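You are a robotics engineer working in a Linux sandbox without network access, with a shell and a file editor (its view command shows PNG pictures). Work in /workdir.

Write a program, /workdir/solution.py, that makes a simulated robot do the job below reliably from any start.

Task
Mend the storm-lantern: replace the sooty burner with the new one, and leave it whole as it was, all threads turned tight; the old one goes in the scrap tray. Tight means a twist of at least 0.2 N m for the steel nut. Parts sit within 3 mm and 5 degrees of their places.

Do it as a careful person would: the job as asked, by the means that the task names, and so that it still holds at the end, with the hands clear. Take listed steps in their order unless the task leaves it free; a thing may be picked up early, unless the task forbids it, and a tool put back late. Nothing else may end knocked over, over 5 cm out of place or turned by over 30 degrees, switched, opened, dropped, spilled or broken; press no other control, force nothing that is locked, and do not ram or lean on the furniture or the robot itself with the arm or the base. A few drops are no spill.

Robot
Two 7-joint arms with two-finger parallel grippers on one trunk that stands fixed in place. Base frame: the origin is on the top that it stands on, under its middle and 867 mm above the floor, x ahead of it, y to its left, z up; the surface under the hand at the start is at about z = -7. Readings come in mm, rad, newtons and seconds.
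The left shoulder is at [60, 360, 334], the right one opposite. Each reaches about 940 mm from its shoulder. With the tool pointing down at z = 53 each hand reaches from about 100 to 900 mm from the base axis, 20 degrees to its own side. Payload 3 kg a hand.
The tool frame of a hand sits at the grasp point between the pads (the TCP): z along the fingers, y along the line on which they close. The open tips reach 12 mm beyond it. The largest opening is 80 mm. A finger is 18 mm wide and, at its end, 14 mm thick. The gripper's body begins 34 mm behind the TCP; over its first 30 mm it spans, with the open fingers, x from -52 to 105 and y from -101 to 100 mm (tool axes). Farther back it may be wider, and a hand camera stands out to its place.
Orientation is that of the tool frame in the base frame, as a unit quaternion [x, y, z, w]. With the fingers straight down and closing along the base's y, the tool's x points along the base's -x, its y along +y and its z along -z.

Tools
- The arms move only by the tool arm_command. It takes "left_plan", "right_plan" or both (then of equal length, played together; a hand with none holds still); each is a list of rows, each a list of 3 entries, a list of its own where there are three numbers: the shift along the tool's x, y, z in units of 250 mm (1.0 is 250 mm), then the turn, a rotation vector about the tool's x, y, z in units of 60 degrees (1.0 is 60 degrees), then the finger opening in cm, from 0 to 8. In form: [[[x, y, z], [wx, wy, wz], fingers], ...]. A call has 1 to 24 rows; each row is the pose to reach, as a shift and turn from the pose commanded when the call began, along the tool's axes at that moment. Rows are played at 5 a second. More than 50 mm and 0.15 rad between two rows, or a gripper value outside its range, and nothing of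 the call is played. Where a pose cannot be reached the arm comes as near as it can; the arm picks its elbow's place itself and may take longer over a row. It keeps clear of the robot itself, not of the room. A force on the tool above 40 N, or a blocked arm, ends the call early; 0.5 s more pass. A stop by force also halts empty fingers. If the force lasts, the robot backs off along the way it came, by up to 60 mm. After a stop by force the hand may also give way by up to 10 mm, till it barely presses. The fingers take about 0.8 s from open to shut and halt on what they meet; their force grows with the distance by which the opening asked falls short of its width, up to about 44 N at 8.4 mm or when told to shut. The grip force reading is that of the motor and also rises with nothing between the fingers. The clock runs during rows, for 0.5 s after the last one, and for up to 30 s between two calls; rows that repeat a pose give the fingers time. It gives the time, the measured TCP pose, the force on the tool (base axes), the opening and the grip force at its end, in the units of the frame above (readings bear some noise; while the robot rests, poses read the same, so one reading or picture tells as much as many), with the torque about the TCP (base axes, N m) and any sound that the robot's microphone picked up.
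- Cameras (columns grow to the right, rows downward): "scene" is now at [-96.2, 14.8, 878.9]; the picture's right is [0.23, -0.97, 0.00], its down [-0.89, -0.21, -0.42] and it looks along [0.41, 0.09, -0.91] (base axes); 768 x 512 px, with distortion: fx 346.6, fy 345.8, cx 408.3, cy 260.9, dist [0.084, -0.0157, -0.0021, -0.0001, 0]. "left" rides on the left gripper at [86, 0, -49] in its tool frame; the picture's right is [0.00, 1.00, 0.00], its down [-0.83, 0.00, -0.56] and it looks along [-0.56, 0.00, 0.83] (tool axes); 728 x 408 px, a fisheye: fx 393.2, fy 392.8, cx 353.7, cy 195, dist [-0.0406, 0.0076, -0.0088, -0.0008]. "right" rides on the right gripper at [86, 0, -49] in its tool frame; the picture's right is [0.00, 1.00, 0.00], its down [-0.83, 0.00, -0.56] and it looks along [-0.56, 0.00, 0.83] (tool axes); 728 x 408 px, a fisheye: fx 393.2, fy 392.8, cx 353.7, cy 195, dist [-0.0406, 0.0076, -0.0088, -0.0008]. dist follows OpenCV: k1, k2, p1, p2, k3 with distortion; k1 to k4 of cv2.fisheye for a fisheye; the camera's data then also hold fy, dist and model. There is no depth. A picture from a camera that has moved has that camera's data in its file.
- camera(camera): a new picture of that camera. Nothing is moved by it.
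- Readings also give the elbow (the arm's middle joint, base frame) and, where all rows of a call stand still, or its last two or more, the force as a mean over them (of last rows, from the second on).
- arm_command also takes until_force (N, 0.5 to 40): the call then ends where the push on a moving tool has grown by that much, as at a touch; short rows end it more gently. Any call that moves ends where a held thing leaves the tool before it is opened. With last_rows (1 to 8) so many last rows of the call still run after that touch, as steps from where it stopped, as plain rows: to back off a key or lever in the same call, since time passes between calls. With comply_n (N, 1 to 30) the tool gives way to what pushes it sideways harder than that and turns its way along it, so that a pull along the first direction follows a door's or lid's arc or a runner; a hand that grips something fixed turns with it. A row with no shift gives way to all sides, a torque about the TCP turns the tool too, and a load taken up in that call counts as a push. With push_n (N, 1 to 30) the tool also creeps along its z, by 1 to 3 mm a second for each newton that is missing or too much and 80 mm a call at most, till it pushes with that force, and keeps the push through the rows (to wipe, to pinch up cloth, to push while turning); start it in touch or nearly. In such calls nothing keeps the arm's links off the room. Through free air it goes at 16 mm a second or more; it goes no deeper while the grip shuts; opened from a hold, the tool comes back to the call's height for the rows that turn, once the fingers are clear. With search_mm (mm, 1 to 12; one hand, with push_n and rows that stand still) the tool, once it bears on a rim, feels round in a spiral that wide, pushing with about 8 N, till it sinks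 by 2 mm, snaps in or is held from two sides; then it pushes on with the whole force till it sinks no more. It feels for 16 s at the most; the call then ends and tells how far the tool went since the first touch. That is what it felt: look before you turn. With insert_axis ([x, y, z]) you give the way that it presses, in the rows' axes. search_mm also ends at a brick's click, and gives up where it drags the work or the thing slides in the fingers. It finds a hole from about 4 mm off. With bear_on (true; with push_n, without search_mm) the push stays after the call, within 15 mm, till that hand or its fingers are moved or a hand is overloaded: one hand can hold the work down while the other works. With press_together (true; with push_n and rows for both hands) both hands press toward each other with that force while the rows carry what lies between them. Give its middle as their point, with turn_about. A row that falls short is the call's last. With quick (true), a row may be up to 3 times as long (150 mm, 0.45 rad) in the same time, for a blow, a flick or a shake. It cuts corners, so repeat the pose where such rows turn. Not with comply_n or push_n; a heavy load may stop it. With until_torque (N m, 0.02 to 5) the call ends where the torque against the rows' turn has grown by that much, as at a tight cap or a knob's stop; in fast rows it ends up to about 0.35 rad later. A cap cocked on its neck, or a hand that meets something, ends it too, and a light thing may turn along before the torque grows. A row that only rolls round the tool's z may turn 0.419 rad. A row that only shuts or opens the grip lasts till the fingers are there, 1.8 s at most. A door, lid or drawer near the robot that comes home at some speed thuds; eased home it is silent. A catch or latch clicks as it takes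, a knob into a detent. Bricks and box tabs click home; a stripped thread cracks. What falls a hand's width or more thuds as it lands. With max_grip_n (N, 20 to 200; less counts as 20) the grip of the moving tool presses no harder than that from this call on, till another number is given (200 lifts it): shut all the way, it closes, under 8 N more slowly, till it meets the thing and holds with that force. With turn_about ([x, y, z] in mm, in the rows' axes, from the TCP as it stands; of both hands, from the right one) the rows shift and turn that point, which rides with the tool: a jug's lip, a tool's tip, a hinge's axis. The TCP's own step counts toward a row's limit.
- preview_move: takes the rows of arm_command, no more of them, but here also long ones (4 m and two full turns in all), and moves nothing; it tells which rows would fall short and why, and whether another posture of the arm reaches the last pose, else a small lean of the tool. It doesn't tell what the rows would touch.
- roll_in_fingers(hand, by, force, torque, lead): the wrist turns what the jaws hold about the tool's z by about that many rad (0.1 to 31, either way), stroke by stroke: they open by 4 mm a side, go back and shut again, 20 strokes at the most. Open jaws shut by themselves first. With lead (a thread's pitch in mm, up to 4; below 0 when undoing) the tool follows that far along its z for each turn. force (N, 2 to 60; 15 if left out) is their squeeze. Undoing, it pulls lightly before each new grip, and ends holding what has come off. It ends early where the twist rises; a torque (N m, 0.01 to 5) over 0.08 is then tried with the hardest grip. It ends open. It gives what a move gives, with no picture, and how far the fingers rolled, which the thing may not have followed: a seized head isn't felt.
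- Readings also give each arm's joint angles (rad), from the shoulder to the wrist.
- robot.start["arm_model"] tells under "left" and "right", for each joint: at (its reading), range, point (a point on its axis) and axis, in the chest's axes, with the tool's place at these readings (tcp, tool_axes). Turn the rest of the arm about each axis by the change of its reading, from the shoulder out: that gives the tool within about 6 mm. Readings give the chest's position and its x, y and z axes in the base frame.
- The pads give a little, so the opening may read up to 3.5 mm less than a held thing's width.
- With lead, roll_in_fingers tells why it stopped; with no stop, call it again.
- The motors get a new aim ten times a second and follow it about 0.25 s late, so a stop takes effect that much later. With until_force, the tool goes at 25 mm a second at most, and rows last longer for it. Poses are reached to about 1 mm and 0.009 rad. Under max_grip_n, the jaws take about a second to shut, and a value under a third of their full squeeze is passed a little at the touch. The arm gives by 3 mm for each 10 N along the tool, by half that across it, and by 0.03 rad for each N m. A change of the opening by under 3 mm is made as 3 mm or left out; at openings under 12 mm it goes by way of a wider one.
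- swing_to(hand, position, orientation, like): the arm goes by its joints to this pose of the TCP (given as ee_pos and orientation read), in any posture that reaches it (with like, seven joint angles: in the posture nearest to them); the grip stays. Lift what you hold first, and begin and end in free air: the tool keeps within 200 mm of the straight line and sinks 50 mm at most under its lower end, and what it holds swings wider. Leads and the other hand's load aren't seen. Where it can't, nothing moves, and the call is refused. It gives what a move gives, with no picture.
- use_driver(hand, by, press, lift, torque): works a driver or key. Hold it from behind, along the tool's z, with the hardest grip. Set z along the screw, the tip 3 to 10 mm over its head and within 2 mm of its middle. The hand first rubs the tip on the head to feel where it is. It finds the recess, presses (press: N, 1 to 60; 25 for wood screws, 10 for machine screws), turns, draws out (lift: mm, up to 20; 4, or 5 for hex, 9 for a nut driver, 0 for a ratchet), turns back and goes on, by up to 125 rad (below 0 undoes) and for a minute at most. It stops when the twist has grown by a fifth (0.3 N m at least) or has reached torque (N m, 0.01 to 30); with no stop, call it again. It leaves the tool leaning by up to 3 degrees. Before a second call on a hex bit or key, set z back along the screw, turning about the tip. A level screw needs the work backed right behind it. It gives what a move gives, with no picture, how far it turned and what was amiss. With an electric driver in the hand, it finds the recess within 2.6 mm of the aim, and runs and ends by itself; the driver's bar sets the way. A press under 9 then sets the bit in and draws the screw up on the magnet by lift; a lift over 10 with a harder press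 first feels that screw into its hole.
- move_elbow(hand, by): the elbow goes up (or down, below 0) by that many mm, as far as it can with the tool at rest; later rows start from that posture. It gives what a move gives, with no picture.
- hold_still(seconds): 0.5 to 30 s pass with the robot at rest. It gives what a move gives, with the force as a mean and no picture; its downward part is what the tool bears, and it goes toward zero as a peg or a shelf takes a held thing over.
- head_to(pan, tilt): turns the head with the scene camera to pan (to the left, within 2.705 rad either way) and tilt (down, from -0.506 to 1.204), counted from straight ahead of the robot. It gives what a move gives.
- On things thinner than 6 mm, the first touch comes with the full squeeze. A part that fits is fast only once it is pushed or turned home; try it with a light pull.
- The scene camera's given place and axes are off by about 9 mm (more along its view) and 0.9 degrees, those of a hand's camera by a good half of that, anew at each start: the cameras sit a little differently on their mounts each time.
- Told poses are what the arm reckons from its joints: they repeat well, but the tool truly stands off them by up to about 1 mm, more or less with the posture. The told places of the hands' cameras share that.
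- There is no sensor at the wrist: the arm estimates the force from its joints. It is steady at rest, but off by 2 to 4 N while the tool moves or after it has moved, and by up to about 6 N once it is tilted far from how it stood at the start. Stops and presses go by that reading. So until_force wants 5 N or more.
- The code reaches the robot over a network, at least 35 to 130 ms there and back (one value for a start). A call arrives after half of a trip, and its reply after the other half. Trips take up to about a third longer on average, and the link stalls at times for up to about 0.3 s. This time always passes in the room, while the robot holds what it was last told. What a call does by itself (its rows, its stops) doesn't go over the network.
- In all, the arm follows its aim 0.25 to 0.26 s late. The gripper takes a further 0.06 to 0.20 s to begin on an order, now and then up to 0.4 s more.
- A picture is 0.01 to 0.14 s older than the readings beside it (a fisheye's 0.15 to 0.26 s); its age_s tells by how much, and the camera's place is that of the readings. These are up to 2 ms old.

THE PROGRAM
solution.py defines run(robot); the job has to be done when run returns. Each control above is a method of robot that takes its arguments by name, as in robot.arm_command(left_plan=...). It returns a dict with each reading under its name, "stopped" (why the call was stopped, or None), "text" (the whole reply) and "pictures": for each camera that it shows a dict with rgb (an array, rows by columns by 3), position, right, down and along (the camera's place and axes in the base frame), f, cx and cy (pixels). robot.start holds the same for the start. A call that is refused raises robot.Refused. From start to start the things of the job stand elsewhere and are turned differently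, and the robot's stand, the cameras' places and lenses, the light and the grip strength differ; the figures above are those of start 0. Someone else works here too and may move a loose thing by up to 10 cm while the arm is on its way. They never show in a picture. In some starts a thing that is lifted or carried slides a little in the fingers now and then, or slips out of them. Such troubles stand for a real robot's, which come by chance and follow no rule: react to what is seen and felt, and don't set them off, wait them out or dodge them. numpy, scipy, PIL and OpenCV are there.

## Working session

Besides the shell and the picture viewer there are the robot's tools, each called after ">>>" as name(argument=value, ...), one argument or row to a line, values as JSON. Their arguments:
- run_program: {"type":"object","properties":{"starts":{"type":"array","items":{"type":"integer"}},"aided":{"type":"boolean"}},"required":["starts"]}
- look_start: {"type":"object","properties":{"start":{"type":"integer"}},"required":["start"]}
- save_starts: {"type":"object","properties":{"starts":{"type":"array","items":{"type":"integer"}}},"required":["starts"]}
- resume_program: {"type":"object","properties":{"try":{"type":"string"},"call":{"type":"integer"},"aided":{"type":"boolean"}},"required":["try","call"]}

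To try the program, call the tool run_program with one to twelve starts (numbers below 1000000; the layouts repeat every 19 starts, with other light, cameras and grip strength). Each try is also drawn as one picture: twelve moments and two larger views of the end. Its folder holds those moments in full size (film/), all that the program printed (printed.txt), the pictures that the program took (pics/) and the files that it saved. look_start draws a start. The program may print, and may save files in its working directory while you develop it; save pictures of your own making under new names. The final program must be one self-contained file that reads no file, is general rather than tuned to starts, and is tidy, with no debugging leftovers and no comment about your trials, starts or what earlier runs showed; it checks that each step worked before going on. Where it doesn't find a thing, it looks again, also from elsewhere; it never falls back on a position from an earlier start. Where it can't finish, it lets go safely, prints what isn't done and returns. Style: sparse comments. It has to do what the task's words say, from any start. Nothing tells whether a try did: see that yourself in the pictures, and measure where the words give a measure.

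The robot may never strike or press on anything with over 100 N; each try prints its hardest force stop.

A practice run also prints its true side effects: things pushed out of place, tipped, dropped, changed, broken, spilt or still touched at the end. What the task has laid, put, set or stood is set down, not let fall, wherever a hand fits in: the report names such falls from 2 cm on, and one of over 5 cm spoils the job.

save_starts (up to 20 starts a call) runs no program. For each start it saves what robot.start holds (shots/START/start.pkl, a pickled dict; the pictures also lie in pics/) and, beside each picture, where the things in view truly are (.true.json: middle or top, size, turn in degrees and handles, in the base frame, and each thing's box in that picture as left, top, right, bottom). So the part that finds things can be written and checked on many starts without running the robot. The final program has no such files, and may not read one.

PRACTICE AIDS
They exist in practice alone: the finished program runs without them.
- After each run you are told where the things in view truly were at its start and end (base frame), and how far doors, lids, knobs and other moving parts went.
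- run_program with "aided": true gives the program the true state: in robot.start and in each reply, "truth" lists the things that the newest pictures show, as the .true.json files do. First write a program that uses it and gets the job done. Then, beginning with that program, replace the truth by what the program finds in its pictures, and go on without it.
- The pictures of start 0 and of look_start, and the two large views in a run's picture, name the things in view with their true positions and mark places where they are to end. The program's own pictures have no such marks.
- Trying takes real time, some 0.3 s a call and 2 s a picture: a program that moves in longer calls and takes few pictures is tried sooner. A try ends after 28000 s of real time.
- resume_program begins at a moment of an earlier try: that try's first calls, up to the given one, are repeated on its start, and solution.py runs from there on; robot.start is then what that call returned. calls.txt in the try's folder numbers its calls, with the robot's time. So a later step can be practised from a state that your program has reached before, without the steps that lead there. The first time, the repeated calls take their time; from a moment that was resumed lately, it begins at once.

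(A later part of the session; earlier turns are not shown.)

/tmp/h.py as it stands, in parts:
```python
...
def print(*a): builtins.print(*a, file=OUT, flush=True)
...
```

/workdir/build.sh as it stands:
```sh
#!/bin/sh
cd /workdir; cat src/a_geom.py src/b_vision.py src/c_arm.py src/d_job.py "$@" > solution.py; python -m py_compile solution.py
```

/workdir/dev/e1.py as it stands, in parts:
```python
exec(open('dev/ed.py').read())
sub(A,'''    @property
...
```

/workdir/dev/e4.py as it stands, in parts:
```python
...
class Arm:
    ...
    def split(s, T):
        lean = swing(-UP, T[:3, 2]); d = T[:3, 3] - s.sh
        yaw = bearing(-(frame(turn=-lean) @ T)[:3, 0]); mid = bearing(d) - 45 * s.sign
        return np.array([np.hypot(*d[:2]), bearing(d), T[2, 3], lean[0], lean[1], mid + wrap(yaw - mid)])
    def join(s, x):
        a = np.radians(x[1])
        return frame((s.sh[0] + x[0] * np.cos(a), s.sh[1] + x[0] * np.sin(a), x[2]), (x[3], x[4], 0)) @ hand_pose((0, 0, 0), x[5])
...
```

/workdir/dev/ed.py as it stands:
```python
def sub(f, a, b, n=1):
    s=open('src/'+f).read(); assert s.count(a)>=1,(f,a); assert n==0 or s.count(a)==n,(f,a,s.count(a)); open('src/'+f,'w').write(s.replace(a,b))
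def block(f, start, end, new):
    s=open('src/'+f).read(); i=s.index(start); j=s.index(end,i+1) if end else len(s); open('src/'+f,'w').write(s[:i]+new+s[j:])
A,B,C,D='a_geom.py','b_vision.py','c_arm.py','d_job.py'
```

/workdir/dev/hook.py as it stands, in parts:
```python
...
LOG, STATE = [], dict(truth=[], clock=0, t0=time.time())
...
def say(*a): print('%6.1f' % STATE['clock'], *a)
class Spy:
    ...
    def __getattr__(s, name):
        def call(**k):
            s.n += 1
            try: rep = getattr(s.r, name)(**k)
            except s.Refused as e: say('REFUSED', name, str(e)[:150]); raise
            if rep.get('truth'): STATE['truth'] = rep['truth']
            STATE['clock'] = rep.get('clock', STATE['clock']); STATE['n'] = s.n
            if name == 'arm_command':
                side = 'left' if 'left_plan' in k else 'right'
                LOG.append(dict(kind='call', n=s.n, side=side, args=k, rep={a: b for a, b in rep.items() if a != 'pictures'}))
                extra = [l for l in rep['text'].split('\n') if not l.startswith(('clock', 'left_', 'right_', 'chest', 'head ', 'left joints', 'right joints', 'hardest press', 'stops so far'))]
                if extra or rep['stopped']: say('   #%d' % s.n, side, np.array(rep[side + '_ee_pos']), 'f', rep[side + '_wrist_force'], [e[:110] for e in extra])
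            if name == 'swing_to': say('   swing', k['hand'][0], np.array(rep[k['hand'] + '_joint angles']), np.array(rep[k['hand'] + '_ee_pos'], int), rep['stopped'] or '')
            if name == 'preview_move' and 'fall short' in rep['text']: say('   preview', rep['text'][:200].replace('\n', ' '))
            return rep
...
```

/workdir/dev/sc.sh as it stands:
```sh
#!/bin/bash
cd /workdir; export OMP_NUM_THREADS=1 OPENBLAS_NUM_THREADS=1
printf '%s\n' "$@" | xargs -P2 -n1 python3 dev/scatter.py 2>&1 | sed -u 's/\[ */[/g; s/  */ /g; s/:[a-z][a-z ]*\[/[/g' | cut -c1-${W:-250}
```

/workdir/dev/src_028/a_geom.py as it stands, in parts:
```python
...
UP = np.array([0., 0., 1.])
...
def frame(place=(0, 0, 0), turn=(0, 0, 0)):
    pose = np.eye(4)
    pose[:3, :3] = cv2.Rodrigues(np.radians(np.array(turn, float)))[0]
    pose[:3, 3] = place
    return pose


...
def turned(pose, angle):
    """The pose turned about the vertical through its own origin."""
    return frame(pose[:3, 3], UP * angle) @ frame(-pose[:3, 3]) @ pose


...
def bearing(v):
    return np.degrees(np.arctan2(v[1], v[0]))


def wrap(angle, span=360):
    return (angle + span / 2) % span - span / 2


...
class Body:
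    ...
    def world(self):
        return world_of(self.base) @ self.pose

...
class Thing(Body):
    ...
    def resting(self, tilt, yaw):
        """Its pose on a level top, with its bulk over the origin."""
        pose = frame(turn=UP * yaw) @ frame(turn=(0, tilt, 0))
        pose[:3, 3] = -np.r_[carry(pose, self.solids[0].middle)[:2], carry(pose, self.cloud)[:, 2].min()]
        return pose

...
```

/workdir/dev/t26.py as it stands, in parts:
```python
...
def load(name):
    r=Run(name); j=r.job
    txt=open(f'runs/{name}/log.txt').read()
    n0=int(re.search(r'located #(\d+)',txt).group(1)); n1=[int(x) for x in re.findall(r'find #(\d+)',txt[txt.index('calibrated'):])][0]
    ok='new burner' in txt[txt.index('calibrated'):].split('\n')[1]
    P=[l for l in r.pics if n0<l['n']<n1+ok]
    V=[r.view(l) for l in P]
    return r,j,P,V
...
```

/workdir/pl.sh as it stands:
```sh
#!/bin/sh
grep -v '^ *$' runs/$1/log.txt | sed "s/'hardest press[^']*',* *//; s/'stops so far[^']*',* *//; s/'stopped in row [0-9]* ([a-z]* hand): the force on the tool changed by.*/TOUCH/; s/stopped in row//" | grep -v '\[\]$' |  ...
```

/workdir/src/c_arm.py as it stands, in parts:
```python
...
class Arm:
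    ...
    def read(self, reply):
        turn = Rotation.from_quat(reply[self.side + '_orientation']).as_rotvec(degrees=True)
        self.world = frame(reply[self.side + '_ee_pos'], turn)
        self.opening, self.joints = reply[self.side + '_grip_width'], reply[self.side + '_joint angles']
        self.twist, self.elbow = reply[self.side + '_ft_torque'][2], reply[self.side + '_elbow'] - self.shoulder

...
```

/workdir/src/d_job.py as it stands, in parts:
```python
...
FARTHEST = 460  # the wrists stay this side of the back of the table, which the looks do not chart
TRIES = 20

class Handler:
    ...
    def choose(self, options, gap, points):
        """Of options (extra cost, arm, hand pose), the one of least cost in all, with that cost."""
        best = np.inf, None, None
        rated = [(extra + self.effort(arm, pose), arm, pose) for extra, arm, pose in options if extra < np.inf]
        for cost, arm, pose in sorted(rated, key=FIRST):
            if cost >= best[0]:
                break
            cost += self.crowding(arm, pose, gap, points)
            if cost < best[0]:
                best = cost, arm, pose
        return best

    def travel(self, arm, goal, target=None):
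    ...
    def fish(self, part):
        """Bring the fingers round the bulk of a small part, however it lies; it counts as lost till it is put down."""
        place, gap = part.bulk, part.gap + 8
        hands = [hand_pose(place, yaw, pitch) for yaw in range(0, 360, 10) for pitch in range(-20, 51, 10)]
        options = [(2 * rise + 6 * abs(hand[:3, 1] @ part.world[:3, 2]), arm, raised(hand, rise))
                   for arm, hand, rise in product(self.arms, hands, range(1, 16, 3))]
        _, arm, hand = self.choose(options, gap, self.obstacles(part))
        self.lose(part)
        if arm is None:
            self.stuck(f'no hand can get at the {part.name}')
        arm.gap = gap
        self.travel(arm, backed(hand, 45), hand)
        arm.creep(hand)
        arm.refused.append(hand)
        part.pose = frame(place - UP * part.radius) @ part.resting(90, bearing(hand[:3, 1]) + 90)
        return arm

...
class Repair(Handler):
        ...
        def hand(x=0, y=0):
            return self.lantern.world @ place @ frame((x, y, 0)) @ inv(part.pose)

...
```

```bash
cd /workdir && dev/sc.sh $(for y in 0 45 90 135 180 225 270 315; do echo 027_start70:nut:222:140:90:$y; done); python - <<'E'
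from PIL import Image
import glob
fs=sorted(glob.glob('runs/028_start89/pics/*.png'),key=lambda f:int(f.split('/')[-1].split('_')[0]))[-12:]
W=Image.new('RGB',(4*400,3*224))
for k,f in enumerate(fs): W.paste(Image.open(f).rotate(180).resize((400,224)),(k%4*400,k//4*224))
W.save('v/a.png')
import json
for f in fs:
    d=json.load(open(f[:-3]+'json')); print(f.split('/')[-1],[round(x) for x in d['position']],[round(x,1) for x in d['along']],end='; ')
E
```

```text
027_start70:nut:222:140:90:45 start70 nut [222. 140.] t90 L144 ok cpu3 r+[226 144] p40 t90 r-[221 53] p-50 []
027_start70:nut:222:140:90:90 start70 nut [222. 140.] t90 L144 ok cpu3 r+[222 146] p40 t90 r-[221 53] p-50 []
027_start70:nut:222:140:90:135 start70 nut [222. 140.] t90 L144 ok cpu17 r+[218 144] p20 t90 r-[275 277] p20 t90 r+[275 277] p-20 t90 r-[360 140] p53 t17 r+[361 138] p40 r-[220 50] p40 []
027_start70:nut:222:140:90:0 start70 nut [222. 140.] t90 L144 ok cpu32 r+[222 140] p20 t90 r-[280 140] p20 t90 r+[280 134] p20 t90 r-[275 277] p20 t90 r+[275 277] p-20 t90 r-[360 140] p53 t17 r+[361 138] p40 r-[220 50] p40 ['no hand can get at t']
027_start70:nut:222:140:90:225 start70 nut [222. 140.] t90 L144 ok cpu9 r+[218 136] p30 t90 r-[345 177] p30 t90 r+[345 177] p50 t90 r-[222 53] p-40 []
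027_start70:nut:222:140:90:270 start70 nut [222. 140.] t90 L144 ok cpu9 r+[222 134] p30 t90 r-[345 177] p30 t90 r+[345 177] p50 t90 r-[222 53] p-40 []
027_start70:nut:222:140:90:180 start70 nut [222. 140.] t90 L144 ok cpu31 r+[222 140] p20 t90 r-[280 140] p20 t90 r+[280 134] p20 t90 r-[275 277] p20 t90 r+[275 277] p-20 t90 r-[360 140] p53 t17 r+[361 138] p40 r-[220 50] p40 ['no hand can get at t']
027_start70:nut:222:140:90:315 start70 nut [222. 140.] t90 L144 ok cpu16 r+[226 136] p20 t90 r-[275 277] p20 t90 r+[275 277] p-20 t90 r-[360 140] p53 t17 r+[361 138] p40 r-[220 50] p40 []
895_right.png [360, 118, 238] [-0.5, -0.2, -0.8]; 908_right.png [220, 86, 188] [0.0, -0.1, -1.0]; 917_right.png [177, 40, 212] [0.3, 0.5, -0.8]; 918_right.png [177, 40, 212] [0.3, 0.5, -0.8]; 930_right.png [298, 90, 188] [0.0, -0.1, -1.0]; 940_right.png [298, 31, 212] [-0.1, 0.6, -0.8]; 942_right.png [295, 30, 213] [-0.1, 0.6, -0.8]; 954_right.png [263, 94, 180] [-0.1, 0.0, -1.0]; 963_right.png [267, 43, 212] [-0.3, 0.5, -0.8]; 968_right.png [180, 46, 212] [0.3, 0.5, -0.8]; 981_right.png [177, 115, 181] [0.1, 0.0, -1.0]; 990_right.png [171, 63, 212] [0.3, 0.5, -0.8]; 
```

View /workdir/v/a.png

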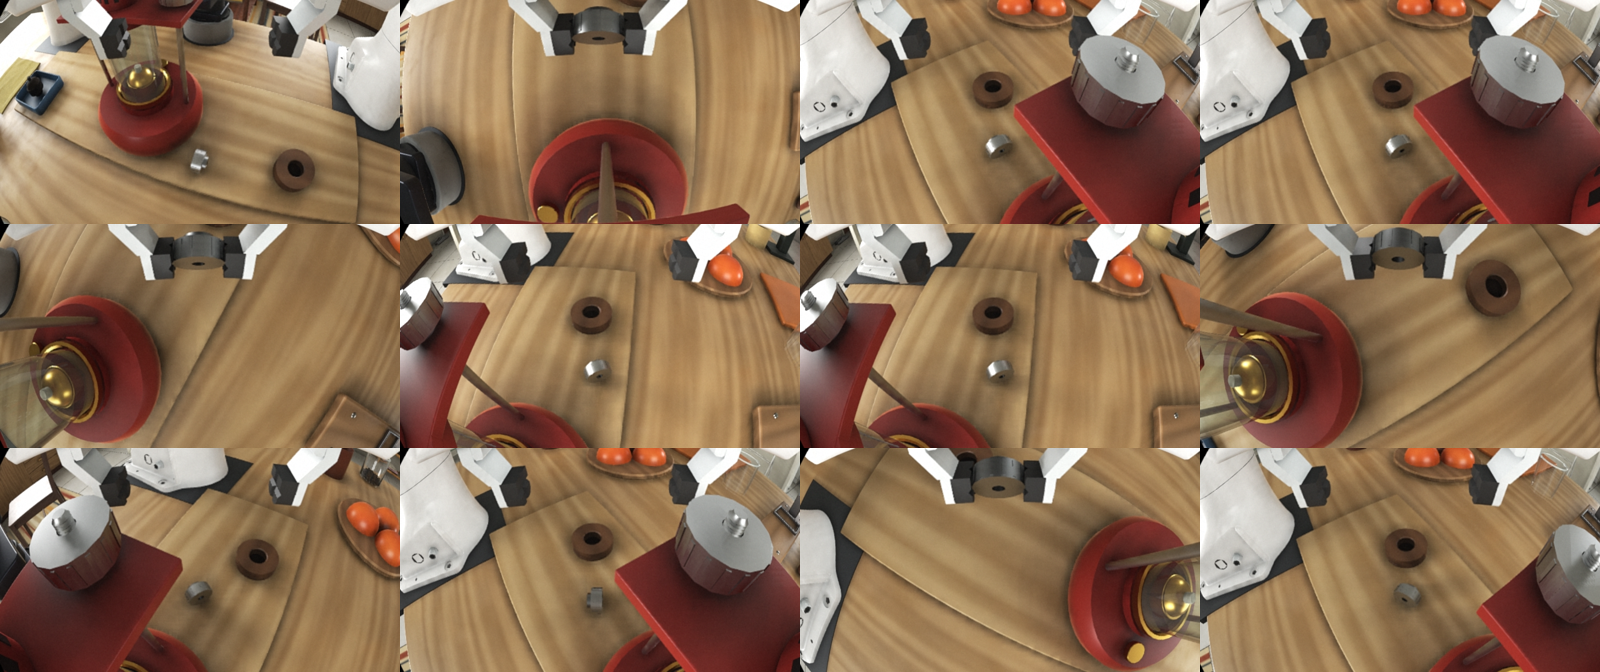

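```bash
cd /workdir && cat > /tmp/e.py <<'E'
exec(open('dev/ed.py').read())
sub(D,"""        part.pose = frame(place - UP * part.radius) @ part.resting(90, bearing(hand[:3, 1]) + 90)
""","""        yaw = bearing(part.world[:3, 2])
        part.pose = frame(place - UP * part.radius) @ part.resting(90, yaw + wrap(bearing(hand[:3, 1]) + 90 - yaw, 180))
""")
E
python /tmp/e.py; dev/sc.sh 027_start70:nut:222:125:90:240 027_start70:nut:222:125:90:300 027_start70:nut:222:140:90:300 027_start70:nut:262:130:90:200
cat > /tmp/e.py <<'E'
exec(open('dev/ed.py').read())
sub(D,"""                if cost < best[0]:
                    options = [(extra, taker, pose @ hand) for extra, taker, hand in retakes]
                    cost += min(self.choose(options, part.gap, points)[0], 80 + 3 * abs(tilt)) / 2
""","""                for spin in (0, 180) if part.lost else (0,):
                    if cost < best[0]:
                        options = [(extra, taker, turned(pose, spin) @ hand) for extra, taker, hand in retakes]
                        cost += min(self.choose(options, part.gap, points)[0], 80 + 3 * abs(tilt)) / 2
""")
sub(D,"TRIES = 20","TRIES = 30")
E
python /tmp/e.py; echo; dev/sc.sh 027_start70:nut:222:125:90:240 027_start70:nut:222:125:90:300 027_start70:nut:222:140:90:300 027_start70:nut:262:130:90:200
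```

```text
027_start70:nut:222:125:90:240 start70 nut [222. 125.] t90 L129 ok cpu9 r+[219 120] p40 t90 r-[365 177] p40 t90 r+[365 177] p40 t90 r-[221 53] p-50 []
027_start70:nut:222:125:90:300 start70 nut [222. 125.] t90 L129 ok cpu31 r+[222 125] p20 t90 r-[280 140] p20 t90 r+[280 134] p20 t90 r-[275 277] p20 t90 r+[275 277] p-20 t90 r-[360 140] p53 t17 r+[361 138] p40 r-[220 50] p40 ['no hand can get at t']
027_start70:nut:222:140:90:300 start70 nut [222. 140.] t90 L144 ok cpu31 r+[222 140] p20 t90 r-[280 140] p20 t90 r+[280 134] p20 t90 r-[275 277] p20 t90 r+[275 277] p-20 t90 r-[360 140] p53 t17 r+[361 138] p40 r-[220 50] p40 ['no hand can get at t']
027_start70:nut:262:130:90:200 start70 nut [262. 130.] t90 L139 ok cpu17 l+[256 128] p-20 t90 l-[415 237] p-20 t90 r+[415 237] p-20 t90 r-[360 140] p53 t17 r+[361 138] p40 r-[220 50] p40 []

027_start70:nut:222:125:90:240 start70 nut [222. 125.] t90 L129 ok cpu9 r+[219 120] p40 t90 r-[365 177] p40 t90 r+[365 177] p40 t90 r-[221 53] p-50 []
027_start70:nut:222:125:90:300 start70 nut [222. 125.] t90 L129 ok cpu29 r+[222 125] p20 t90 r-[280 140] p20 t90 r+[280 134] p20 t90 r-[275 277] p20 t90 r+[275 277] p-20 t90 r-[360 140] p53 t17 r+[361 138] p40 r-[220 50] p40 ['no hand can get at t']
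027_start70:nut:222:140:90:300 start70 nut [222. 140.] t90 L144 ok cpu29 r+[222 140] p20 t90 r-[280 140] p20 t90 r+[280 134] p20 t90 r-[275 277] p20 t90 r+[275 277] p-20 t90 r-[360 140] p53 t17 r+[361 138] p40 r-[220 50] p40 ['no hand can get at t']
027_start70:nut:262:130:90:200 start70 nut [262. 130.] t90 L139 ok cpu16 l+[256 128] p-20 t90 l-[415 237] p-20 t90 r+[415 237] p-20 t90 r-[360 140] p53 t17 r+[361 138] p40 r-[220 50] p40 []
```

```bash
cd /workdir && cp solution.py dev/solution_028.py && python - <<'E'
s=open('dev/hook.py').read()
s=s.replace("            if name == 'swing_to': say(","""            for l in rep['text'].split('\\n'):
                if l.startswith('hardest press') and STATE.get('hp') != l: STATE['hp'] = l; say('   #%d' % s.n, name, 'HP', l)
            if name == 'swing_to': say(""")
open('dev/hook.py','w').write(s)
E
./build.sh dev/hook.py; awk 'length>120{print FILENAME": "FNR}' src/*.py
```

```text
(no output)
```

>>> run_program(
  starts=[81,89,92,86,85,93,94,95],
  aided=true,
)

```text
start 81: the program ran to its end; ended at 1304 s after 800 calls; force stops 0; side effects: none; picture: runs/029_start81/film.png
truly, at the start (base frame, mm): red lantern tank middle [258.0, 32.0, 95.0], turned -114.0 degrees; new burner middle [182.0, 175.0, 26.0], turned 65.0 degrees; glass chimney middle [258.0, 32.0, 107.0], turned -114.0 degrees; red lantern hood middle [258.0, 32.0, 175.0], turned -114.0 degrees; steel nut middle [280.0, 82.0, 175.0], turned -114.0 degrees; steel nut middle [236.0, -19.0, 175.0], turned -114.0 degrees; sooty burner middle [258.0, 32.0, 65.0], turned -114.0 degrees; scrap top [296.0, -145.0, 7.0], turned -91.0 degrees; soda maker head middle [700.0, -177.0, 320.0], turned to 80.0 degrees (shut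 0.0, open 80.0); filter top middle [681.0, -397.0, 344.0], turned -91.0 degrees; soda maker middle [692.0, -177.0, 159.0], turned -91.0 degrees; nut cracker lever middle [654.0, 154.0, 200.0], turned to -75.0 degrees (shut -75.0, open 4.0); filter crock middle [658.0, -397.0, 214.0], turned -91.0 degrees; filter tap middle [541.0, -395.0, 181.0], turned to 0.0 degrees (shut 0.0, open 90.0); soda bottle middle [537.0, -54.0, 94.0], turned -91.0 degrees; filter stand middle [688.0, -397.0, 66.0], turned -91.0 degrees
truly, at the end (base frame, mm): red lantern tank middle [255.0, 32.0, 95.0], turned -117.0 degrees; new burner middle [255.0, 33.0, 65.0], turned 153.0 degrees; glass chimney middle [256.0, 32.0, 107.0], turned -29.0 degrees; red lantern hood middle [256.0, 33.0, 175.0], turned -117.0 degrees; steel nut middle [280.0, 81.0, 175.0], turned 161.0 degrees; steel nut middle [230.0, -17.0, 175.0], turned -177.0 degrees; sooty burner middle [297.0, -146.0, 30.0], turned -147.0 degrees; scrap top [296.0, -145.0, 7.0], turned -91.0 degrees; wind-up lamp switch middle [488.0, -574.0, 127.0], turned to -11.0 degrees (shut -11.0, open 11.0); lamp crank middle [486.0, -710.0, 43.0], turned to -0.0 degrees (shut 0.0, open 360.0); coffee bean jar middle [486.0, 757.0, 44.0], turned -91.0 degrees; coffee caddy middle [354.0, 669.0, 36.0], turned -91.0 degrees; wind-up lamp middle [487.0, -604.0, 59.0], turned -91.0 degrees
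truly, parts that move: soda maker head turns from 0 (shut) to 80 (open) degrees: 80 at the start, 80 to 80 on the way, 80 at the end; nut cracker lever turns from -75 (shut) to 4 (open) degrees: -75 at the start, -75 to -75 on the way, -75 at the end; filter tap turns from 0 (shut) to 90 (open) degrees: 0 at the start, 0 to 0 on the way, 0 at the end; pressing cup slides from 0 (shut) to 82 (open) mm: 82 at the start, 82 to 82 on the way, 82 at the end; wind-up lamp switch turns from -11 (shut) to 11 (open) degrees: -11 at the start, -11 to -11 on the way, -11 at the end; lamp crank turns from 0 (shut) to 360 (open) degrees: -0 at the start, -0 to -0 on the way, -0 at the end

start 89: the program ran to its end; ended at 1282 s after 784 calls; force stops 0; side effects: none; picture: runs/029_start89/film.png
truly, at the start (base frame, mm): red lantern tank middle [226.0, -2.0, 101.0], turned -88.0 degrees; new burner middle [170.0, 165.0, 31.0], turned 41.0 degrees; glass chimney middle [226.0, -2.0, 112.0], turned -88.0 degrees; red lantern hood middle [226.0, -2.0, 181.0], turned -88.0 degrees; steel nut middle [224.0, 53.0, 181.0], turned -88.0 degrees; steel nut middle [228.0, -57.0, 181.0], turned -88.0 degrees; sooty burner middle [226.0, -2.0, 70.0], turned -88.0 degrees; scrap top [270.0, -246.0, 12.0], turned -88.0 degrees; soda maker head middle [704.0, -265.0, 325.0], turned to 80.0 degrees (shut 0.0, open 80.0); nut cracker lever middle [648.0, 65.0, 205.0], turned to -75.0 degrees (shut -75.0, open 4.0); gas button middle [759.0, -264.0, 333.0], slid to -0.0 (shut 0.0, open 5.0); pressing cup middle [661.0, 335.0, 201.0], slid to 82.0 (shut 0.0, open 82.0); filter top middle [692.0, -485.0, 349.0], turned -89.0 degrees; filter tap middle [552.0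, -487.0, 186.0], turned to 0.0 degrees (shut 0.0, open 90.0); soda bottle middle [538.0, -147.0, 99.0], turned -89.0 degrees; tumbler middle [603.0, 204.0, 42.0], turned -89.0 degrees
truly, at the end (base frame, mm): red lantern tank middle [224.0, -4.0, 101.0], turned -89.0 degrees; new burner middle [224.0, -5.0, 70.0], turned -48.0 degrees; glass chimney middle [224.0, -5.0, 112.0], turned -8.0 degrees; red lantern hood middle [224.0, -4.0, 181.0], turned -88.0 degrees; steel nut middle [223.0, 51.0, 181.0], turned -32.0 degrees; steel nut middle [225.0, -59.0, 181.0], turned -56.0 degrees; sooty burner middle [270.0, -246.0, 35.0], turned -57.0 degrees; scrap top [270.0, -245.0, 12.0], turned -88.0 degrees; wind-up lamp switch middle [506.0, -668.0, 132.0], turned to -11.0 degrees (shut -11.0, open 11.0); wind-up lamp middle [505.0, -698.0, 64.0], turned -89.0 degrees; lamp crank middle [507.0, -804.0, 48.0], turned to -0.0 degrees (shut 0.0, open 360.0); filter tap middle [552.0, -487.0, 186.0], turned to 0.0 degrees (shut 0.0, open 90.0); water jug middle [366.0, -579.0, 74.0], turned 61.0 degrees; coffee bean jar middle [461.0, 662.0, 49.0], turned -89.0 degrees; filter top middle [692.0, -485.0, 349.0], turned -89.0 degrees
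truly, parts that move: soda maker head turns from 0 (shut) to 80 (open) degrees: 80 at the start, 80 to 80 on the way, 80 at the end; nut cracker lever turns from -75 (shut) to 4 (open) degrees: -75 at the start, -75 to -75 on the way, -75 at the end; gas button slides from 0 (shut) to 5 (open) mm: -0 at the start, -0 to -0 on the way, -0 at the end; pressing cup slides from 0 (shut) to 82 (open) mm: 82 at the start, 82 to 82 on the way, 82 at the end; filter tap turns from 0 (shut) to 90 (open) degrees: 0 at the start, 0 to 0 on the way, 0 at the end; wind-up lamp switch turns from -11 (shut) to 11 (open) degrees: -11 at the start, -11 to -11 on the way, -11 at the end; lamp crank turns from 0 (shut) to 360 (open) degrees: -0 at the start, -0 to -0 on the way, -0 at the end

start 92: the program ran to its end; ended at 2082 s after 1322 calls; force stops 0; side effects: none; picture: runs/029_start92/film.png
truly, at the start (base frame, mm): red lantern tank middle [293.0, 372.0, 101.0], turned -96.0 degrees; new burner middle [438.0, 532.0, 22.0], turned -75.0 degrees; glass chimney middle [293.0, 372.0, 112.0], turned -96.0 degrees; red lantern hood middle [293.0, 372.0, 181.0], turned -96.0 degrees; steel nut middle [299.0, 427.0, 181.0], turned -96.0 degrees; steel nut middle [287.0, 317.0, 181.0], turned -96.0 degrees; sooty burner middle [293.0, 372.0, 70.0], turned -96.0 degrees; scrap top [302.0, 125.0, 12.0], turned -96.0 degrees; soda maker head middle [699.0, -4.0, 325.0], turned to 80.0 degrees (shut 0.0, open 80.0); gas button middle [753.0, -12.0, 334.0], slid to -0.0 (shut 0.0, open 5.0); filter top middle [651.0, -220.0, 349.0], turned -99.0 degrees; filter tap middle [513.0, -199.0, 186.0], turned to 0.0 degrees (shut 0.0, open 90.0); nut cracker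 lever middle [697.0, 330.0, 206.0], turned to -75.0 degrees (shut -75.0, open 4.0); soda bottle middle [553.0, 139.0, 99.0], turned -99.0 degrees; filter crock middle [629.0, -216.0, 219.0], turned -99.0 degrees; soda maker middle [691.0, -3.0, 164.0], turned -99.0 degrees
truly, at the end (base frame, mm): red lantern tank middle [291.0, 379.0, 101.0], turned -92.0 degrees; new burner middle [291.0, 378.0, 70.0], turned -130.0 degrees; glass chimney middle [290.0, 380.0, 112.0], turned -136.0 degrees; red lantern hood middle [291.0, 380.0, 181.0], turned -93.0 degrees; steel nut middle [293.0, 434.0, 181.0], turned -73.0 degrees; steel nut middle [289.0, 324.0, 181.0], turned -38.0 degrees; sooty burner middle [301.0, 124.0, 35.0], turned 168.0 degrees; scrap top [302.0, 124.0, 12.0], turned -96.0 degrees; coffee caddy middle [468.0, 880.0, 42.0], turned -99.0 degrees
truly, parts that move: soda maker head turns from 0 (shut) to 80 (open) degrees: 80 at the start, 80 to 80 on the way, 80 at the end; gas button slides from 0 (shut) to 5 (open) mm: -0 at the start, -0 to -0 on the way, -0 at the end; filter tap turns from 0 (shut) to 90 (open) degrees: 0 at the start, 0 to 0 on the way, 0 at the end; nut cracker lever turns from -75 (shut) to 4 (open) degrees: -75 at the start, -75 to -75 on the way, -75 at the end; wind-up lamp switch turns from -11 (shut) to 11 (open) degrees: -11 at the start, -11 to -11 on the way, -11 at the end; lamp crank turns from 0 (shut) to 360 (open) degrees: -0 at the start, -0 to -0 on the way, -0 at the end; kitchen scale tare button slides from 0 (shut) to 2 (open) mm: -0 at the start, -0 to -0 on the way, -0 at the end; pressing cup slides from 0 (shut) to 82 (open) mm: 82 at the start, 82 to 82 on the way, 82 at the end

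start 86: the program ran to its end; ended at 1210 s after 781 calls; force stops 0; side effects: none; picture: runs/029_start86/film.png
truly, at the start (base frame, mm): red lantern tank middle [238.0, -118.0, 96.0], turned -83.0 degrees; new burner middle [189.0, 36.0, 26.0], turned 93.0 degrees; glass chimney middle [238.0, -118.0, 107.0], turned -83.0 degrees; red lantern hood middle [238.0, -118.0, 176.0], turned -83.0 degrees; steel nut middle [232.0, -63.0, 176.0], turned -83.0 degrees; steel nut middle [244.0, -173.0, 176.0], turned -83.0 degrees; sooty burner middle [238.0, -118.0, 65.0], turned -83.0 degrees; scrap top [282.0, -346.0, 7.0], turned -87.0 degrees; filter tap middle [584.0, -602.0, 182.0], turned to 0.0 degrees (shut 0.0, open 90.0); nut cracker lever middle [639.0, -45.0, 201.0], turned to -75.0 degrees (shut -75.0, open 4.0); filter top middle [723.0, -590.0, 344.0], turned -85.0 degrees; soda maker head middle [719.0, -369.0, 320.0], turned to 80.0 degrees (shut 0.0, open 80.0); mug middle [442.0, -520.0, 40.0], turned -65.0 degrees; filter crock middle [700.0, -592.0, 214.0], turned -85.0 degrees; gas button middle [774.0, -364.0, 329.0], slid to -0.0 (shut 0.0, open 5.0); water jug middle [404.0, -707.0, 69.0], turned 65.0 degrees
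truly, at the end (base frame, mm): red lantern tank middle [239.0, -118.0, 96.0], turned -87.0 degrees; new burner middle [239.0, -117.0, 65.0], turned 65.0 degrees; glass chimney middle [239.0, -118.0, 107.0], turned -91.0 degrees; red lantern hood middle [239.0, -119.0, 176.0], turned -87.0 degrees; steel nut middle [236.0, -63.0, 176.0], turned -62.0 degrees; steel nut middle [242.0, -173.0, 176.0], turned 27.0 degrees; sooty burner middle [283.0, -347.0, 30.0], turned -81.0 degrees; scrap top [282.0, -346.0, 7.0], turned -87.0 degrees; wind-up lamp switch middle [550.0, -785.0, 127.0], turned to -11.0 degrees (shut -11.0, open 11.0); filter tap middle [584.0, -602.0, 182.0], turned to 0.0 degrees (shut 0.0, open 90.0); water jug middle [404.0, -707.0, 69.0], turned 65.0 degrees; filter top middle [723.0, -590.0, 344.0], turned -85.0 degrees; wind-up lamp middle [552.0, -815.0, 59.0], turned -85.0 degrees
truly, parts that move: filter tap turns from 0 (shut) to 90 (open) degrees: 0 at the start, 0 to 0 on the way, 0 at the end; nut cracker lever turns from -75 (shut) to 4 (open) degrees: -75 at the start, -75 to -75 on the way, -75 at the end; soda maker head turns from 0 (shut) to 80 (open) degrees: 80 at the start, 80 to 80 on the way, 80 at the end; gas button slides from 0 (shut) to 5 (open) mm: -0 at the start, -0 to -0 on the way, -0 at the end; wind-up lamp switch turns from -11 (shut) to 11 (open) degrees: -11 at the start, -11 to -11 on the way, -11 at the end; pressing cup slides from 0 (shut) to 82 (open) mm: 82 at the start, 82 to 82 on the way, 82 at the end

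start 85: the program ran to its end; ended at 1361 s after 878 calls; force stops 0; side effects: none; picture: runs/029_start85/film.png
truly, at the start (base frame, mm): red lantern tank middle [244.0, -231.0, 100.0], turned -65.0 degrees; new burner middle [175.0, -51.0, 31.0], turned -78.0 degrees; glass chimney middle [244.0, -231.0, 112.0], turned -65.0 degrees; red lantern hood middle [244.0, -231.0, 180.0], turned -65.0 degrees; steel nut middle [220.0, -182.0, 180.0], turned -65.0 degrees; steel nut middle [267.0, -281.0, 180.0], turned -65.0 degrees; sooty burner middle [244.0, -231.0, 69.0], turned -65.0 degrees; scrap top [336.0, -387.0, 12.0], turned -148.0 degrees; pressing cup middle [613.0, 129.0, 200.0], slid to 82.0 (shut 0.0, open 82.0); nut cracker lever middle [663.0, -136.0, 205.0], turned to -75.0 degrees (shut -75.0, open 4.0); scrap tray middle [336.0, -387.0, 19.0], turned -148.0 degrees; soda bottle middle [603.0, -368.0, 99.0], turned -76.0 degrees; lantern work board middle [262.0, -305.0, 3.0], turned -74.0 degrees; tumbler middle [586.0, -11.0, 41.0], turned -76.0 degrees; orange half middle [425.0, 105.0, 29.0], turned -76.0 degrees; mug middle [543.0, -637.0, 45.0], turned -56.0 degrees
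truly, at the end (base frame, mm): red lantern tank middle [241.0, -230.0, 100.0], turned -67.0 degrees; new burner middle [241.0, -230.0, 69.0], turned 60.0 degrees; glass chimney middle [241.0, -231.0, 112.0], turned -179.0 degrees; red lantern hood middle [241.0, -231.0, 180.0], turned -67.0 degrees; steel nut middle [220.0, -179.0, 180.0], turned -75.0 degrees; steel nut middle [263.0, -281.0, 180.0], turned 33.0 degrees; sooty burner middle [336.0, -388.0, 35.0], turned 155.0 degrees; scrap top [336.0, -387.0, 12.0], turned -148.0 degrees; filter tap middle [696.0, -695.0, 186.0], turned to 0.0 degrees (shut 0.0, open 90.0); water jug middle [535.0, -828.0, 74.0], turned 74.0 degrees
truly, parts that move: pressing cup slides from 0 (shut) to 82 (open) mm: 82 at the start, 82 to 82 on the way, 82 at the end; nut cracker lever turns from -75 (shut) to 4 (open) degrees: -75 at the start, -75 to -75 on the way, -75 at the end; filter tap turns from 0 (shut) to 90 (open) degrees: 0 at the start, 0 to 0 on the way, 0 at the end; soda maker head turns from 0 (shut) to 80 (open) degrees: 80 at the start, 80 to 80 on the way, 80 at the end

start 93: the program ran to its end; ended at 1327 s after 825 calls; force stops 0; side effects: none; picture: runs/029_start93/film.png
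truly, at the start (base frame, mm): red lantern tank middle [250.0, 7.0, 94.0], turned -67.0 degrees; new burner middle [220.0, 317.0, 24.0], turned 8.0 degrees; glass chimney middle [250.0, 7.0, 105.0], turned -67.0 degrees; red lantern hood middle [250.0, 7.0, 174.0], turned -67.0 degrees; steel nut middle [228.0, 58.0, 174.0], turned -67.0 degrees; steel nut middle [271.0, -43.0, 174.0], turned -67.0 degrees; sooty burner middle [250.0, 7.0, 63.0], turned -67.0 degrees; scrap top [323.0, -217.0, 5.0], turned -81.0 degrees; nut cracker lever middle [639.0, 138.0, 199.0], turned to -75.0 degrees (shut -75.0, open 4.0); soda maker head middle [740.0, -180.0, 318.0], turned to 80.0 degrees (shut 0.0, open 80.0); pressing cup middle [613.0, 407.0, 194.0], slid to 82.0 (shut 0.0, open 82.0); filter top middle [759.0, -400.0, 342.0], turned -81.0 degrees; gas button middle [795.0, -172.0, 327.0], slid to -0.0 (shut 0.0, open 5.0); filter tap middle [621.0, -422.0, 180.0], turned to 0.0 degrees (shut 0.0, open 90.0); filter crock middle [737.0, -404.0, 212.0], turned -81.0 degrees; tumbler middle [574.0, 269.0, 35.0], turned -81.0 degrees
truly, at the end (base frame, mm): red lantern tank middle [249.0, 9.0, 94.0], turned -70.0 degrees; new burner middle [250.0, 9.0, 63.0], turned 70.0 degrees; glass chimney middle [249.0, 8.0, 105.0], turned -68.0 degrees; red lantern hood middle [250.0, 9.0, 174.0], turned -70.0 degrees; steel nut middle [231.0, 61.0, 174.0], turned -85.0 degrees; steel nut middle [268.0, -43.0, 174.0], turned 141.0 degrees; sooty burner middle [324.0, -218.0, 28.0], turned -45.0 degrees; scrap top [323.0, -217.0, 5.0], turned -81.0 degrees; coffee bean jar middle [370.0, 703.0, 42.0], turned -81.0 degrees; wind-up lamp switch middle [600.0, -607.0, 125.0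], turned to -11.0 degrees (shut -11.0, open 11.0)
truly, parts that move: nut cracker lever turns from -75 (shut) to 4 (open) degrees: -75 at the start, -75 to -75 on the way, -75 at the end; soda maker head turns from 0 (shut) to 80 (open) degrees: 80 at the start, 80 to 80 on the way, 80 at the end; pressing cup slides from 0 (shut) to 82 (open) mm: 82 at the start, 82 to 82 on the way, 82 at the end; gas button slides from 0 (shut) to 5 (open) mm: -0 at the start, -0 to -0 on the way, -0 at the end; filter tap turns from 0 (shut) to 90 (open) degrees: 0 at the start, 0 to 0 on the way, 0 at the end; wind-up lamp switch turns from -11 (shut) to 11 (open) degrees: -11 at the start, -11 to -11 on the way, -11 at the end

start 94: the program ran to its end; ended at 1519 s after 888 calls; force stops 0; side effects: none; picture: runs/029_start94/film.png
truly, at the start (base frame, mm): red lantern tank middle [249.0, 109.0, 93.0], turned -90.0 degrees; new burner middle [279.0, 414.0, 23.0], turned -107.0 degrees; glass chimney middle [249.0, 109.0, 104.0], turned -90.0 degrees; red lantern hood middle [249.0, 109.0, 173.0], turned -90.0 degrees; steel nut middle [249.0, 164.0, 173.0], turned -90.0 degrees; steel nut middle [249.0, 54.0, 173.0], turned -90.0 degrees; sooty burner middle [249.0, 109.0, 62.0], turned -90.0 degrees; scrap top [273.0, -91.0, 4.0], turned -93.0 degrees; soda maker head middle [707.0, -104.0, 317.0], turned to 80.0 degrees (shut 0.0, open 80.0); gas button middle [762.0, -107.0, 326.0], slid to -0.0 (shut 0.0, open 5.0); nut cracker lever middle [672.0, 228.0, 197.0], turned to -75.0 degrees (shut -75.0, open 4.0); filter tap middle [541.0, -316.0, 178.0], turned to 0.0 degrees (shut 0.0, open 90.0); soda bottle middle [548.0, 24.0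, 91.0], turned -93.0 degrees; filter top middle [680.0, -323.0, 341.0], turned -93.0 degrees; soda maker middle [699.0, -103.0, 156.0], turned -93.0 degrees; pressing cup middle [702.0, 497.0, 193.0], slid to 82.0 (shut 0.0, open 82.0)
truly, at the end (base frame, mm): red lantern tank middle [250.0, 108.0, 93.0], turned -90.0 degrees; new burner middle [251.0, 108.0, 62.0], turned 82.0 degrees; glass chimney middle [250.0, 109.0, 104.0], turned -92.0 degrees; red lantern hood middle [250.0, 108.0, 173.0], turned -90.0 degrees; steel nut middle [250.0, 163.0, 173.0], turned 59.0 degrees; steel nut middle [250.0, 53.0, 173.0], turned -96.0 degrees; sooty burner middle [273.0, -91.0, 27.0], turned 21.0 degrees; scrap top [273.0, -91.0, 4.0], turned -93.0 degrees; coffee caddy middle [390.0, 754.0, 34.0], turned -93.0 degrees; wind-up lamp switch middle [482.0, -493.0, 124.0], turned to -11.0 degrees (shut -11.0, open 11.0); lamp crank middle [475.0, -629.0, 40.0], turned to -0.0 degrees (shut 0.0, open 360.0); coffee bean jar middle [525.0, 837.0, 41.0], turned -93.0 degrees
truly, parts that move: soda maker head turns from 0 (shut) to 80 (open) degrees: 80 at the start, 80 to 80 on the way, 80 at the end; gas button slides from 0 (shut) to 5 (open) mm: -0 at the start, -0 to -0 on the way, -0 at the end; nut cracker lever turns from -75 (shut) to 4 (open) degrees: -75 at the start, -75 to -75 on the way, -75 at the end; filter tap turns from 0 (shut) to 90 (open) degrees: 0 at the start, 0 to 0 on the way, 0 at the end; pressing cup slides from 0 (shut) to 82 (open) mm: 82 at the start, 82 to 82 on the way, 82 at the end; wind-up lamp switch turns from -11 (shut) to 11 (open) degrees: -11 at the start, -11 to -11 on the way, -11 at the end; lamp crank turns from 0 (shut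) to 360 (open) degrees: -0 at the start, -0 to -0 on the way, -0 at the end

start 95: the program ran to its end; ended at 1418 s after 932 calls; force stops 0; side effects: none; picture: runs/029_start95/film.png
truly, at the start (base frame, mm): red lantern tank middle [242.0, 142.0, 100.0], turned -102.0 degrees; new burner middle [333.0, 411.0, 30.0], turned -168.0 degrees; glass chimney middle [242.0, 142.0, 111.0], turned -102.0 degrees; red lantern hood middle [242.0, 142.0, 180.0], turned -102.0 degrees; steel nut middle [253.0, 196.0, 180.0], turned -102.0 degrees; steel nut middle [230.0, 88.0, 180.0], turned -102.0 degrees; sooty burner middle [242.0, 142.0, 69.0], turned -102.0 degrees; scrap top [226.0, -105.0, 11.0], turned -102.0 degrees; soda maker head middle [711.0, -162.0, 324.0], turned to 80.0 degrees (shut 0.0, open 80.0); nut cracker lever middle [696.0, 171.0, 205.0], turned to -75.0 degrees (shut -75.0, open 4.0); soda bottle middle [560.0, -25.0, 98.0], turned -96.0 degrees; gas button middle [765.0, -168.0, 333.0], slid to -0.0 (shut 0.0, open 5.0); pressing cup middle [742.0, 438.0, 200.0], slid to 82.0 (shut 0.0, open 82.0); orange half middle [496.0, 526.0, 29.0], turned -96.0 degrees; orange half middle [557.0, 481.0, 29.0], turned -96.0 degrees; orange half middle [565.0, 556.0, 29.0], turned -96.0 degrees
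truly, at the end (base frame, mm): red lantern tank middle [242.0, 147.0, 100.0], turned -109.0 degrees; new burner middle [242.0, 147.0, 69.0], turned 114.0 degrees; glass chimney middle [242.0, 147.0, 111.0], turned -112.0 degrees; red lantern hood middle [243.0, 146.0, 180.0], turned -109.0 degrees; steel nut middle [260.0, 199.0, 180.0], turned 77.0 degrees; steel nut middle [224.0, 95.0, 180.0], turned 18.0 degrees; sooty burner middle [226.0, -105.0, 34.0], turned 32.0 degrees; scrap top [226.0, -104.0, 11.0], turned -102.0 degrees; wind-up lamp switch middle [463.0, -537.0, 131.0], turned to -11.0 degrees (shut -11.0, open 11.0); lamp crank middle [448.0, -673.0, 47.0], turned to -0.0 degrees (shut 0.0, open 360.0); coffee caddy middle [445.0, 712.0, 41.0], turned -96.0 degrees
truly, parts that move: soda maker head turns from 0 (shut) to 80 (open) degrees: 80 at the start, 80 to 80 on the way, 80 at the end; nut cracker lever turns from -75 (shut) to 4 (open) degrees: -75 at the start, -75 to -75 on the way, -75 at the end; gas button slides from 0 (shut) to 5 (open) mm: -0 at the start, -0 to -0 on the way, -0 at the end; pressing cup slides from 0 (shut) to 82 (open) mm: 82 at the start, 82 to 82 on the way, 82 at the end; wind-up lamp switch turns from -11 (shut) to 11 (open) degrees: -11 at the start, -11 to -11 on the way, -11 at the end; lamp crank turns from 0 (shut) to 360 (open) degrees: -0 at the start, -0 to -0 on the way, -0 at the end; filter tap turns from 0 (shut) to 90 (open) degrees: 0 at the start, 0 to 0 on the way, 0 at the end
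```

```bash
cd /workdir && for d in runs/029_*; do r=${d#runs/}; echo "== $r"; ./pl.sh $r 150 | grep -E ' HP |Trying|Stopped|leant|blocked|Traceback|Error|REFUSED|FISH' | uniq | tail -8; done; python - <<'E'
import glob,json,numpy as np
# where do the two tries of start 81 part ways?
def seq(run):
    out=[]
    for f in sorted(glob.glob(f'runs/{run}/pics/*.json'),key=lambda f:int(f.split('/')[-1].split('_')[0]))[3:]:
        if 'true' in f: continue
        d=json.load(open(f)); out.append((f.split('/')[-1][:-5],np.round(d['position']).astype(int)))
    return out
a=seq('028_start81')
print(' '.join('%s%s'%(n[:5],str(p).replace('  ',' ')) for n,p in a[17:] if not 255<p[2]<275 and not 222<p[2]<235))
E
```

```text
== 029_start81
== 029_start85
Trying again: the new burner is not where it was
Trying again: the hand met something
== 029_start86
== 029_start89
== 029_start92
Trying again: the hand met something
Trying again: a pose was out of reach
Trying again: the nut has not followed its thread
Trying again: a pose was out of reach
== 029_start93
== 029_start94
Trying again: the new burner left the fingers
Trying again: no hand can get at the new burner
 287.5 FISH #118 new burner [348 56 8] err [-0.3 -0.1 -3.5] tilt 90/90
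Trying again: no hand can get at the new burner
 353.4 FISH #147 new burner [278 256 17] err [0.2 1.5 -5.8] tilt 90/90
Trying again: the new burner left the fingers
== 029_start95
111_r[173 168 138] 124_r[337 169 182] 129_r[324 190 138] 232_r[301 164 254] 243_r[258 288 134] 248_r[257 286 100] 341_r[257 63 254] 346_r[345 260 133] 351_r[345 260 99] 362_l[291 111 278] 369_l[293 111 250] 375_l[325 283 128] 380_l[326 284 95] 384_l[230 114 277] 386_l[231 114 237] 393_l[231 114 214] 399_l[324 -37 212] 404_l[325 -37 179] 408_l[240 117 279] 410_l[240 116 159] 417_l[240 116 137] 423_l[312 -62 159] 428_l[313 -62 123] 433_l[329 286 119] 442_l[240 116 285] 445_l[240 116 143] 452_l[240 116 159] 457_l[329 -30 181] 467_l[232 115 352] 469_l[233 115 220] 477_l[232 116 237] 482_l[324 283 96] 492_l[292 110 289] 494_l[292 110 253] 502_l[292 111 254] 510_r[266 282 95] 520_r[296  0 296] 624_r[254 192 113] 633_r[205 -84 310] 642_r[208 -80 286]
```

```bash
cd /workdir && tail -32 runs/028_start81/calls.txt | awk '{printf "%s:%s%s ",$1,$2,substr($4,1,1)}'; echo; echo; tail -26 runs/029_start81/calls.txt | awk '{printf "%s:%s%s ",$1,$2,substr($4,1,1)}'; echo; echo; for r in 028 029; do awk '$4=="swing_to"{printf "%s:%.1f ",$1,$2-p}{p=$2}' runs/${r}_start81/calls.txt; echo; echo; done; ls runs/028_start81/film; ./pl.sh 029_start81 120 | grep swing | tail -22; cat runs/028_start81/printed.txt
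```

```text
790:1297.3a 791:1297.4c 792:1299.5a 793:1299.5c 794:1301.5a 795:1301.6c 796:1303.6a 797:1303.7c 798:1305.5a 799:1305.6c 800:1307.5a 801:1307.5c 802:1309.4a 803:1309.5c 804:1311.4a 805:1311.5c 806:1313.3a 807:1313.5c 808:1315.4a 809:1315.5c 810:1317.5a 811:1317.5c 812:1319.6a 813:1322.2a 814:1322.3c 815:1326.8a 816:1326.9p 817:1327.0c 818:1328.3c 819:1330.4a 820:1335.8a 821:1337.2s 

775:1271.0a 776:1271.1c 777:1273.1a 778:1273.2c 779:1275.2a 780:1275.3c 781:1277.3a 782:1277.4c 783:1279.5a 784:1279.6c 785:1281.5a 786:1281.6c 787:1283.5a 788:1283.6c 789:1285.4a 790:1285.5c 791:1287.5a 792:1290.1a 793:1290.2c 794:1293.5a 795:1293.6p 796:1293.7c 797:1295.1c 798:1297.2a 799:1302.7a 800:1304.0s 

4:1.9 12:2.1 15:2.0 24:1.5 45:2.0 51:1.3 63:1.3 68:1.0 77:0.8 86:0.8 162:2.3 163:1.5 164:1.6 202:1.3 203:1.2 207:1.2 282:1.3 283:1.5 316:1.2 319:1.6 459:1.8 596:1.4 668:1.3 669:1.3 821:1.4 

4:1.9 12:2.1 15:2.0 24:1.5 45:2.0 51:1.3 63:1.3 68:1.0 77:0.8 81:1.5 88:1.5 157:2.3 158:1.5 159:1.5 190:1.7 191:1.9 313:2.0 316:1.2 330:1.2 457:1.5 648:1.3 649:1.3 800:1.3 

00_0s.png
01_42s.png
02_90s.png
03_157s.png
04_239s.png
05_330s.png
06_461s.png
07_636s.png
08_874s.png
09_1025s.png
10_1197s.png
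11_1337s.png
 20.9 swing l [0.5 -0.5 -1.2 1.9 -0.4 1.4 0.1] [380 769 449] 
 26.3 swing r [-0.2 -0.5 -0.1 2.3 -0.2 1.8 -0.2] [344 -480 419] 
 45.0 swing r [1. -0.4 0.1 2.4 0.1 1.1 -0.7] [257 28 347] 
 78.7 swing r [0.5 -0.5 -1.2 1.9 -0.5 1.5 0.1] [380 -770 450] 
 89.1 swing l [1.1 -0.4 -0.1 2.7 -0. 0.9 -1.8] [258 31 282] 
 103.3 swing l [0.9 -0.4 0.1 2.7 0.1 0.9 1.3] [258 32 282] 
 126.5 swing l [0.5 -0.5 -1.2 1.9 -0.4 1.5 0.1] [379 769 449] 
 146.4 swing r [0.5 -0.5 -1.2 1.9 -0.5 1.5 0.1] [379 -770 450] 
 155.7 swing l [1.1 0.1 -0. 2.1 -0. 0.9 -0.6] [295 -145 270] 
 182.3 swing l [0.5 -0.5 -1.2 1.9 -0.4 1.5 0.1] [380 770 449] 
 308.0 swing r [0.2 -0.1 0.9 2.4 0.1 0.9 1.] [280 82 252] 
 309.5 swing r [0.6 -0.1 0.5 2.4 0. 0.8 1.] [280 82 251] 
 311.0 swing r [0.9 -0.1 0.3 2.4 0. 0.8 1.] [280 81 253] 
 361.0 swing r [0.4 -0.1 0.8 2.4 0.1 0.8 1.] [280 82 254] 
 362.9 swing r [1. -0.1 0.1 2.4 0. 0.8 1.] [280 82 255] 
 570.5 swing r [0.5 -0.5 -1.2 1.9 -0.4 1.5 0.1] [379 -770 450] 
 578.0 swing l [1.3 -0.4 -0.2 2.7 -0.1 0.9 -0.8] [256 30 258] 
 596.4 swing l [0.5 -0.5 -0.1 2.8 -0.1 0.9 -0.1] [399 239 255] 
 792.5 swing l [0.5 -0.5 -1.2 1.9 -0.5 1.4 0.1] [380 770 449] 
1111.4 swing r [1.6 -0.4 -0.6 2.7 -0.3 0.8 -3.1] [235 -21 220] 
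1112.7 swing r [1.4 -0.3 -0.3 2.7 -0.1 0.7 -3.3] [235 -20 220] 
1304.0 swing r [0.5 -0.5 -1.2 1.9 -0.4 1.5 0.1] [380 -770 449] 
The lantern is mended
```

```bash
cd /workdir && cat > solution.py <<'E'
def run(robot):
    print(robot.start['stopped'])
    print('\n'.join(l for l in robot.start['text'].split('\n') if not l.startswith(('left', 'chest', 'head'))))
E
```

```text
(no output)
```

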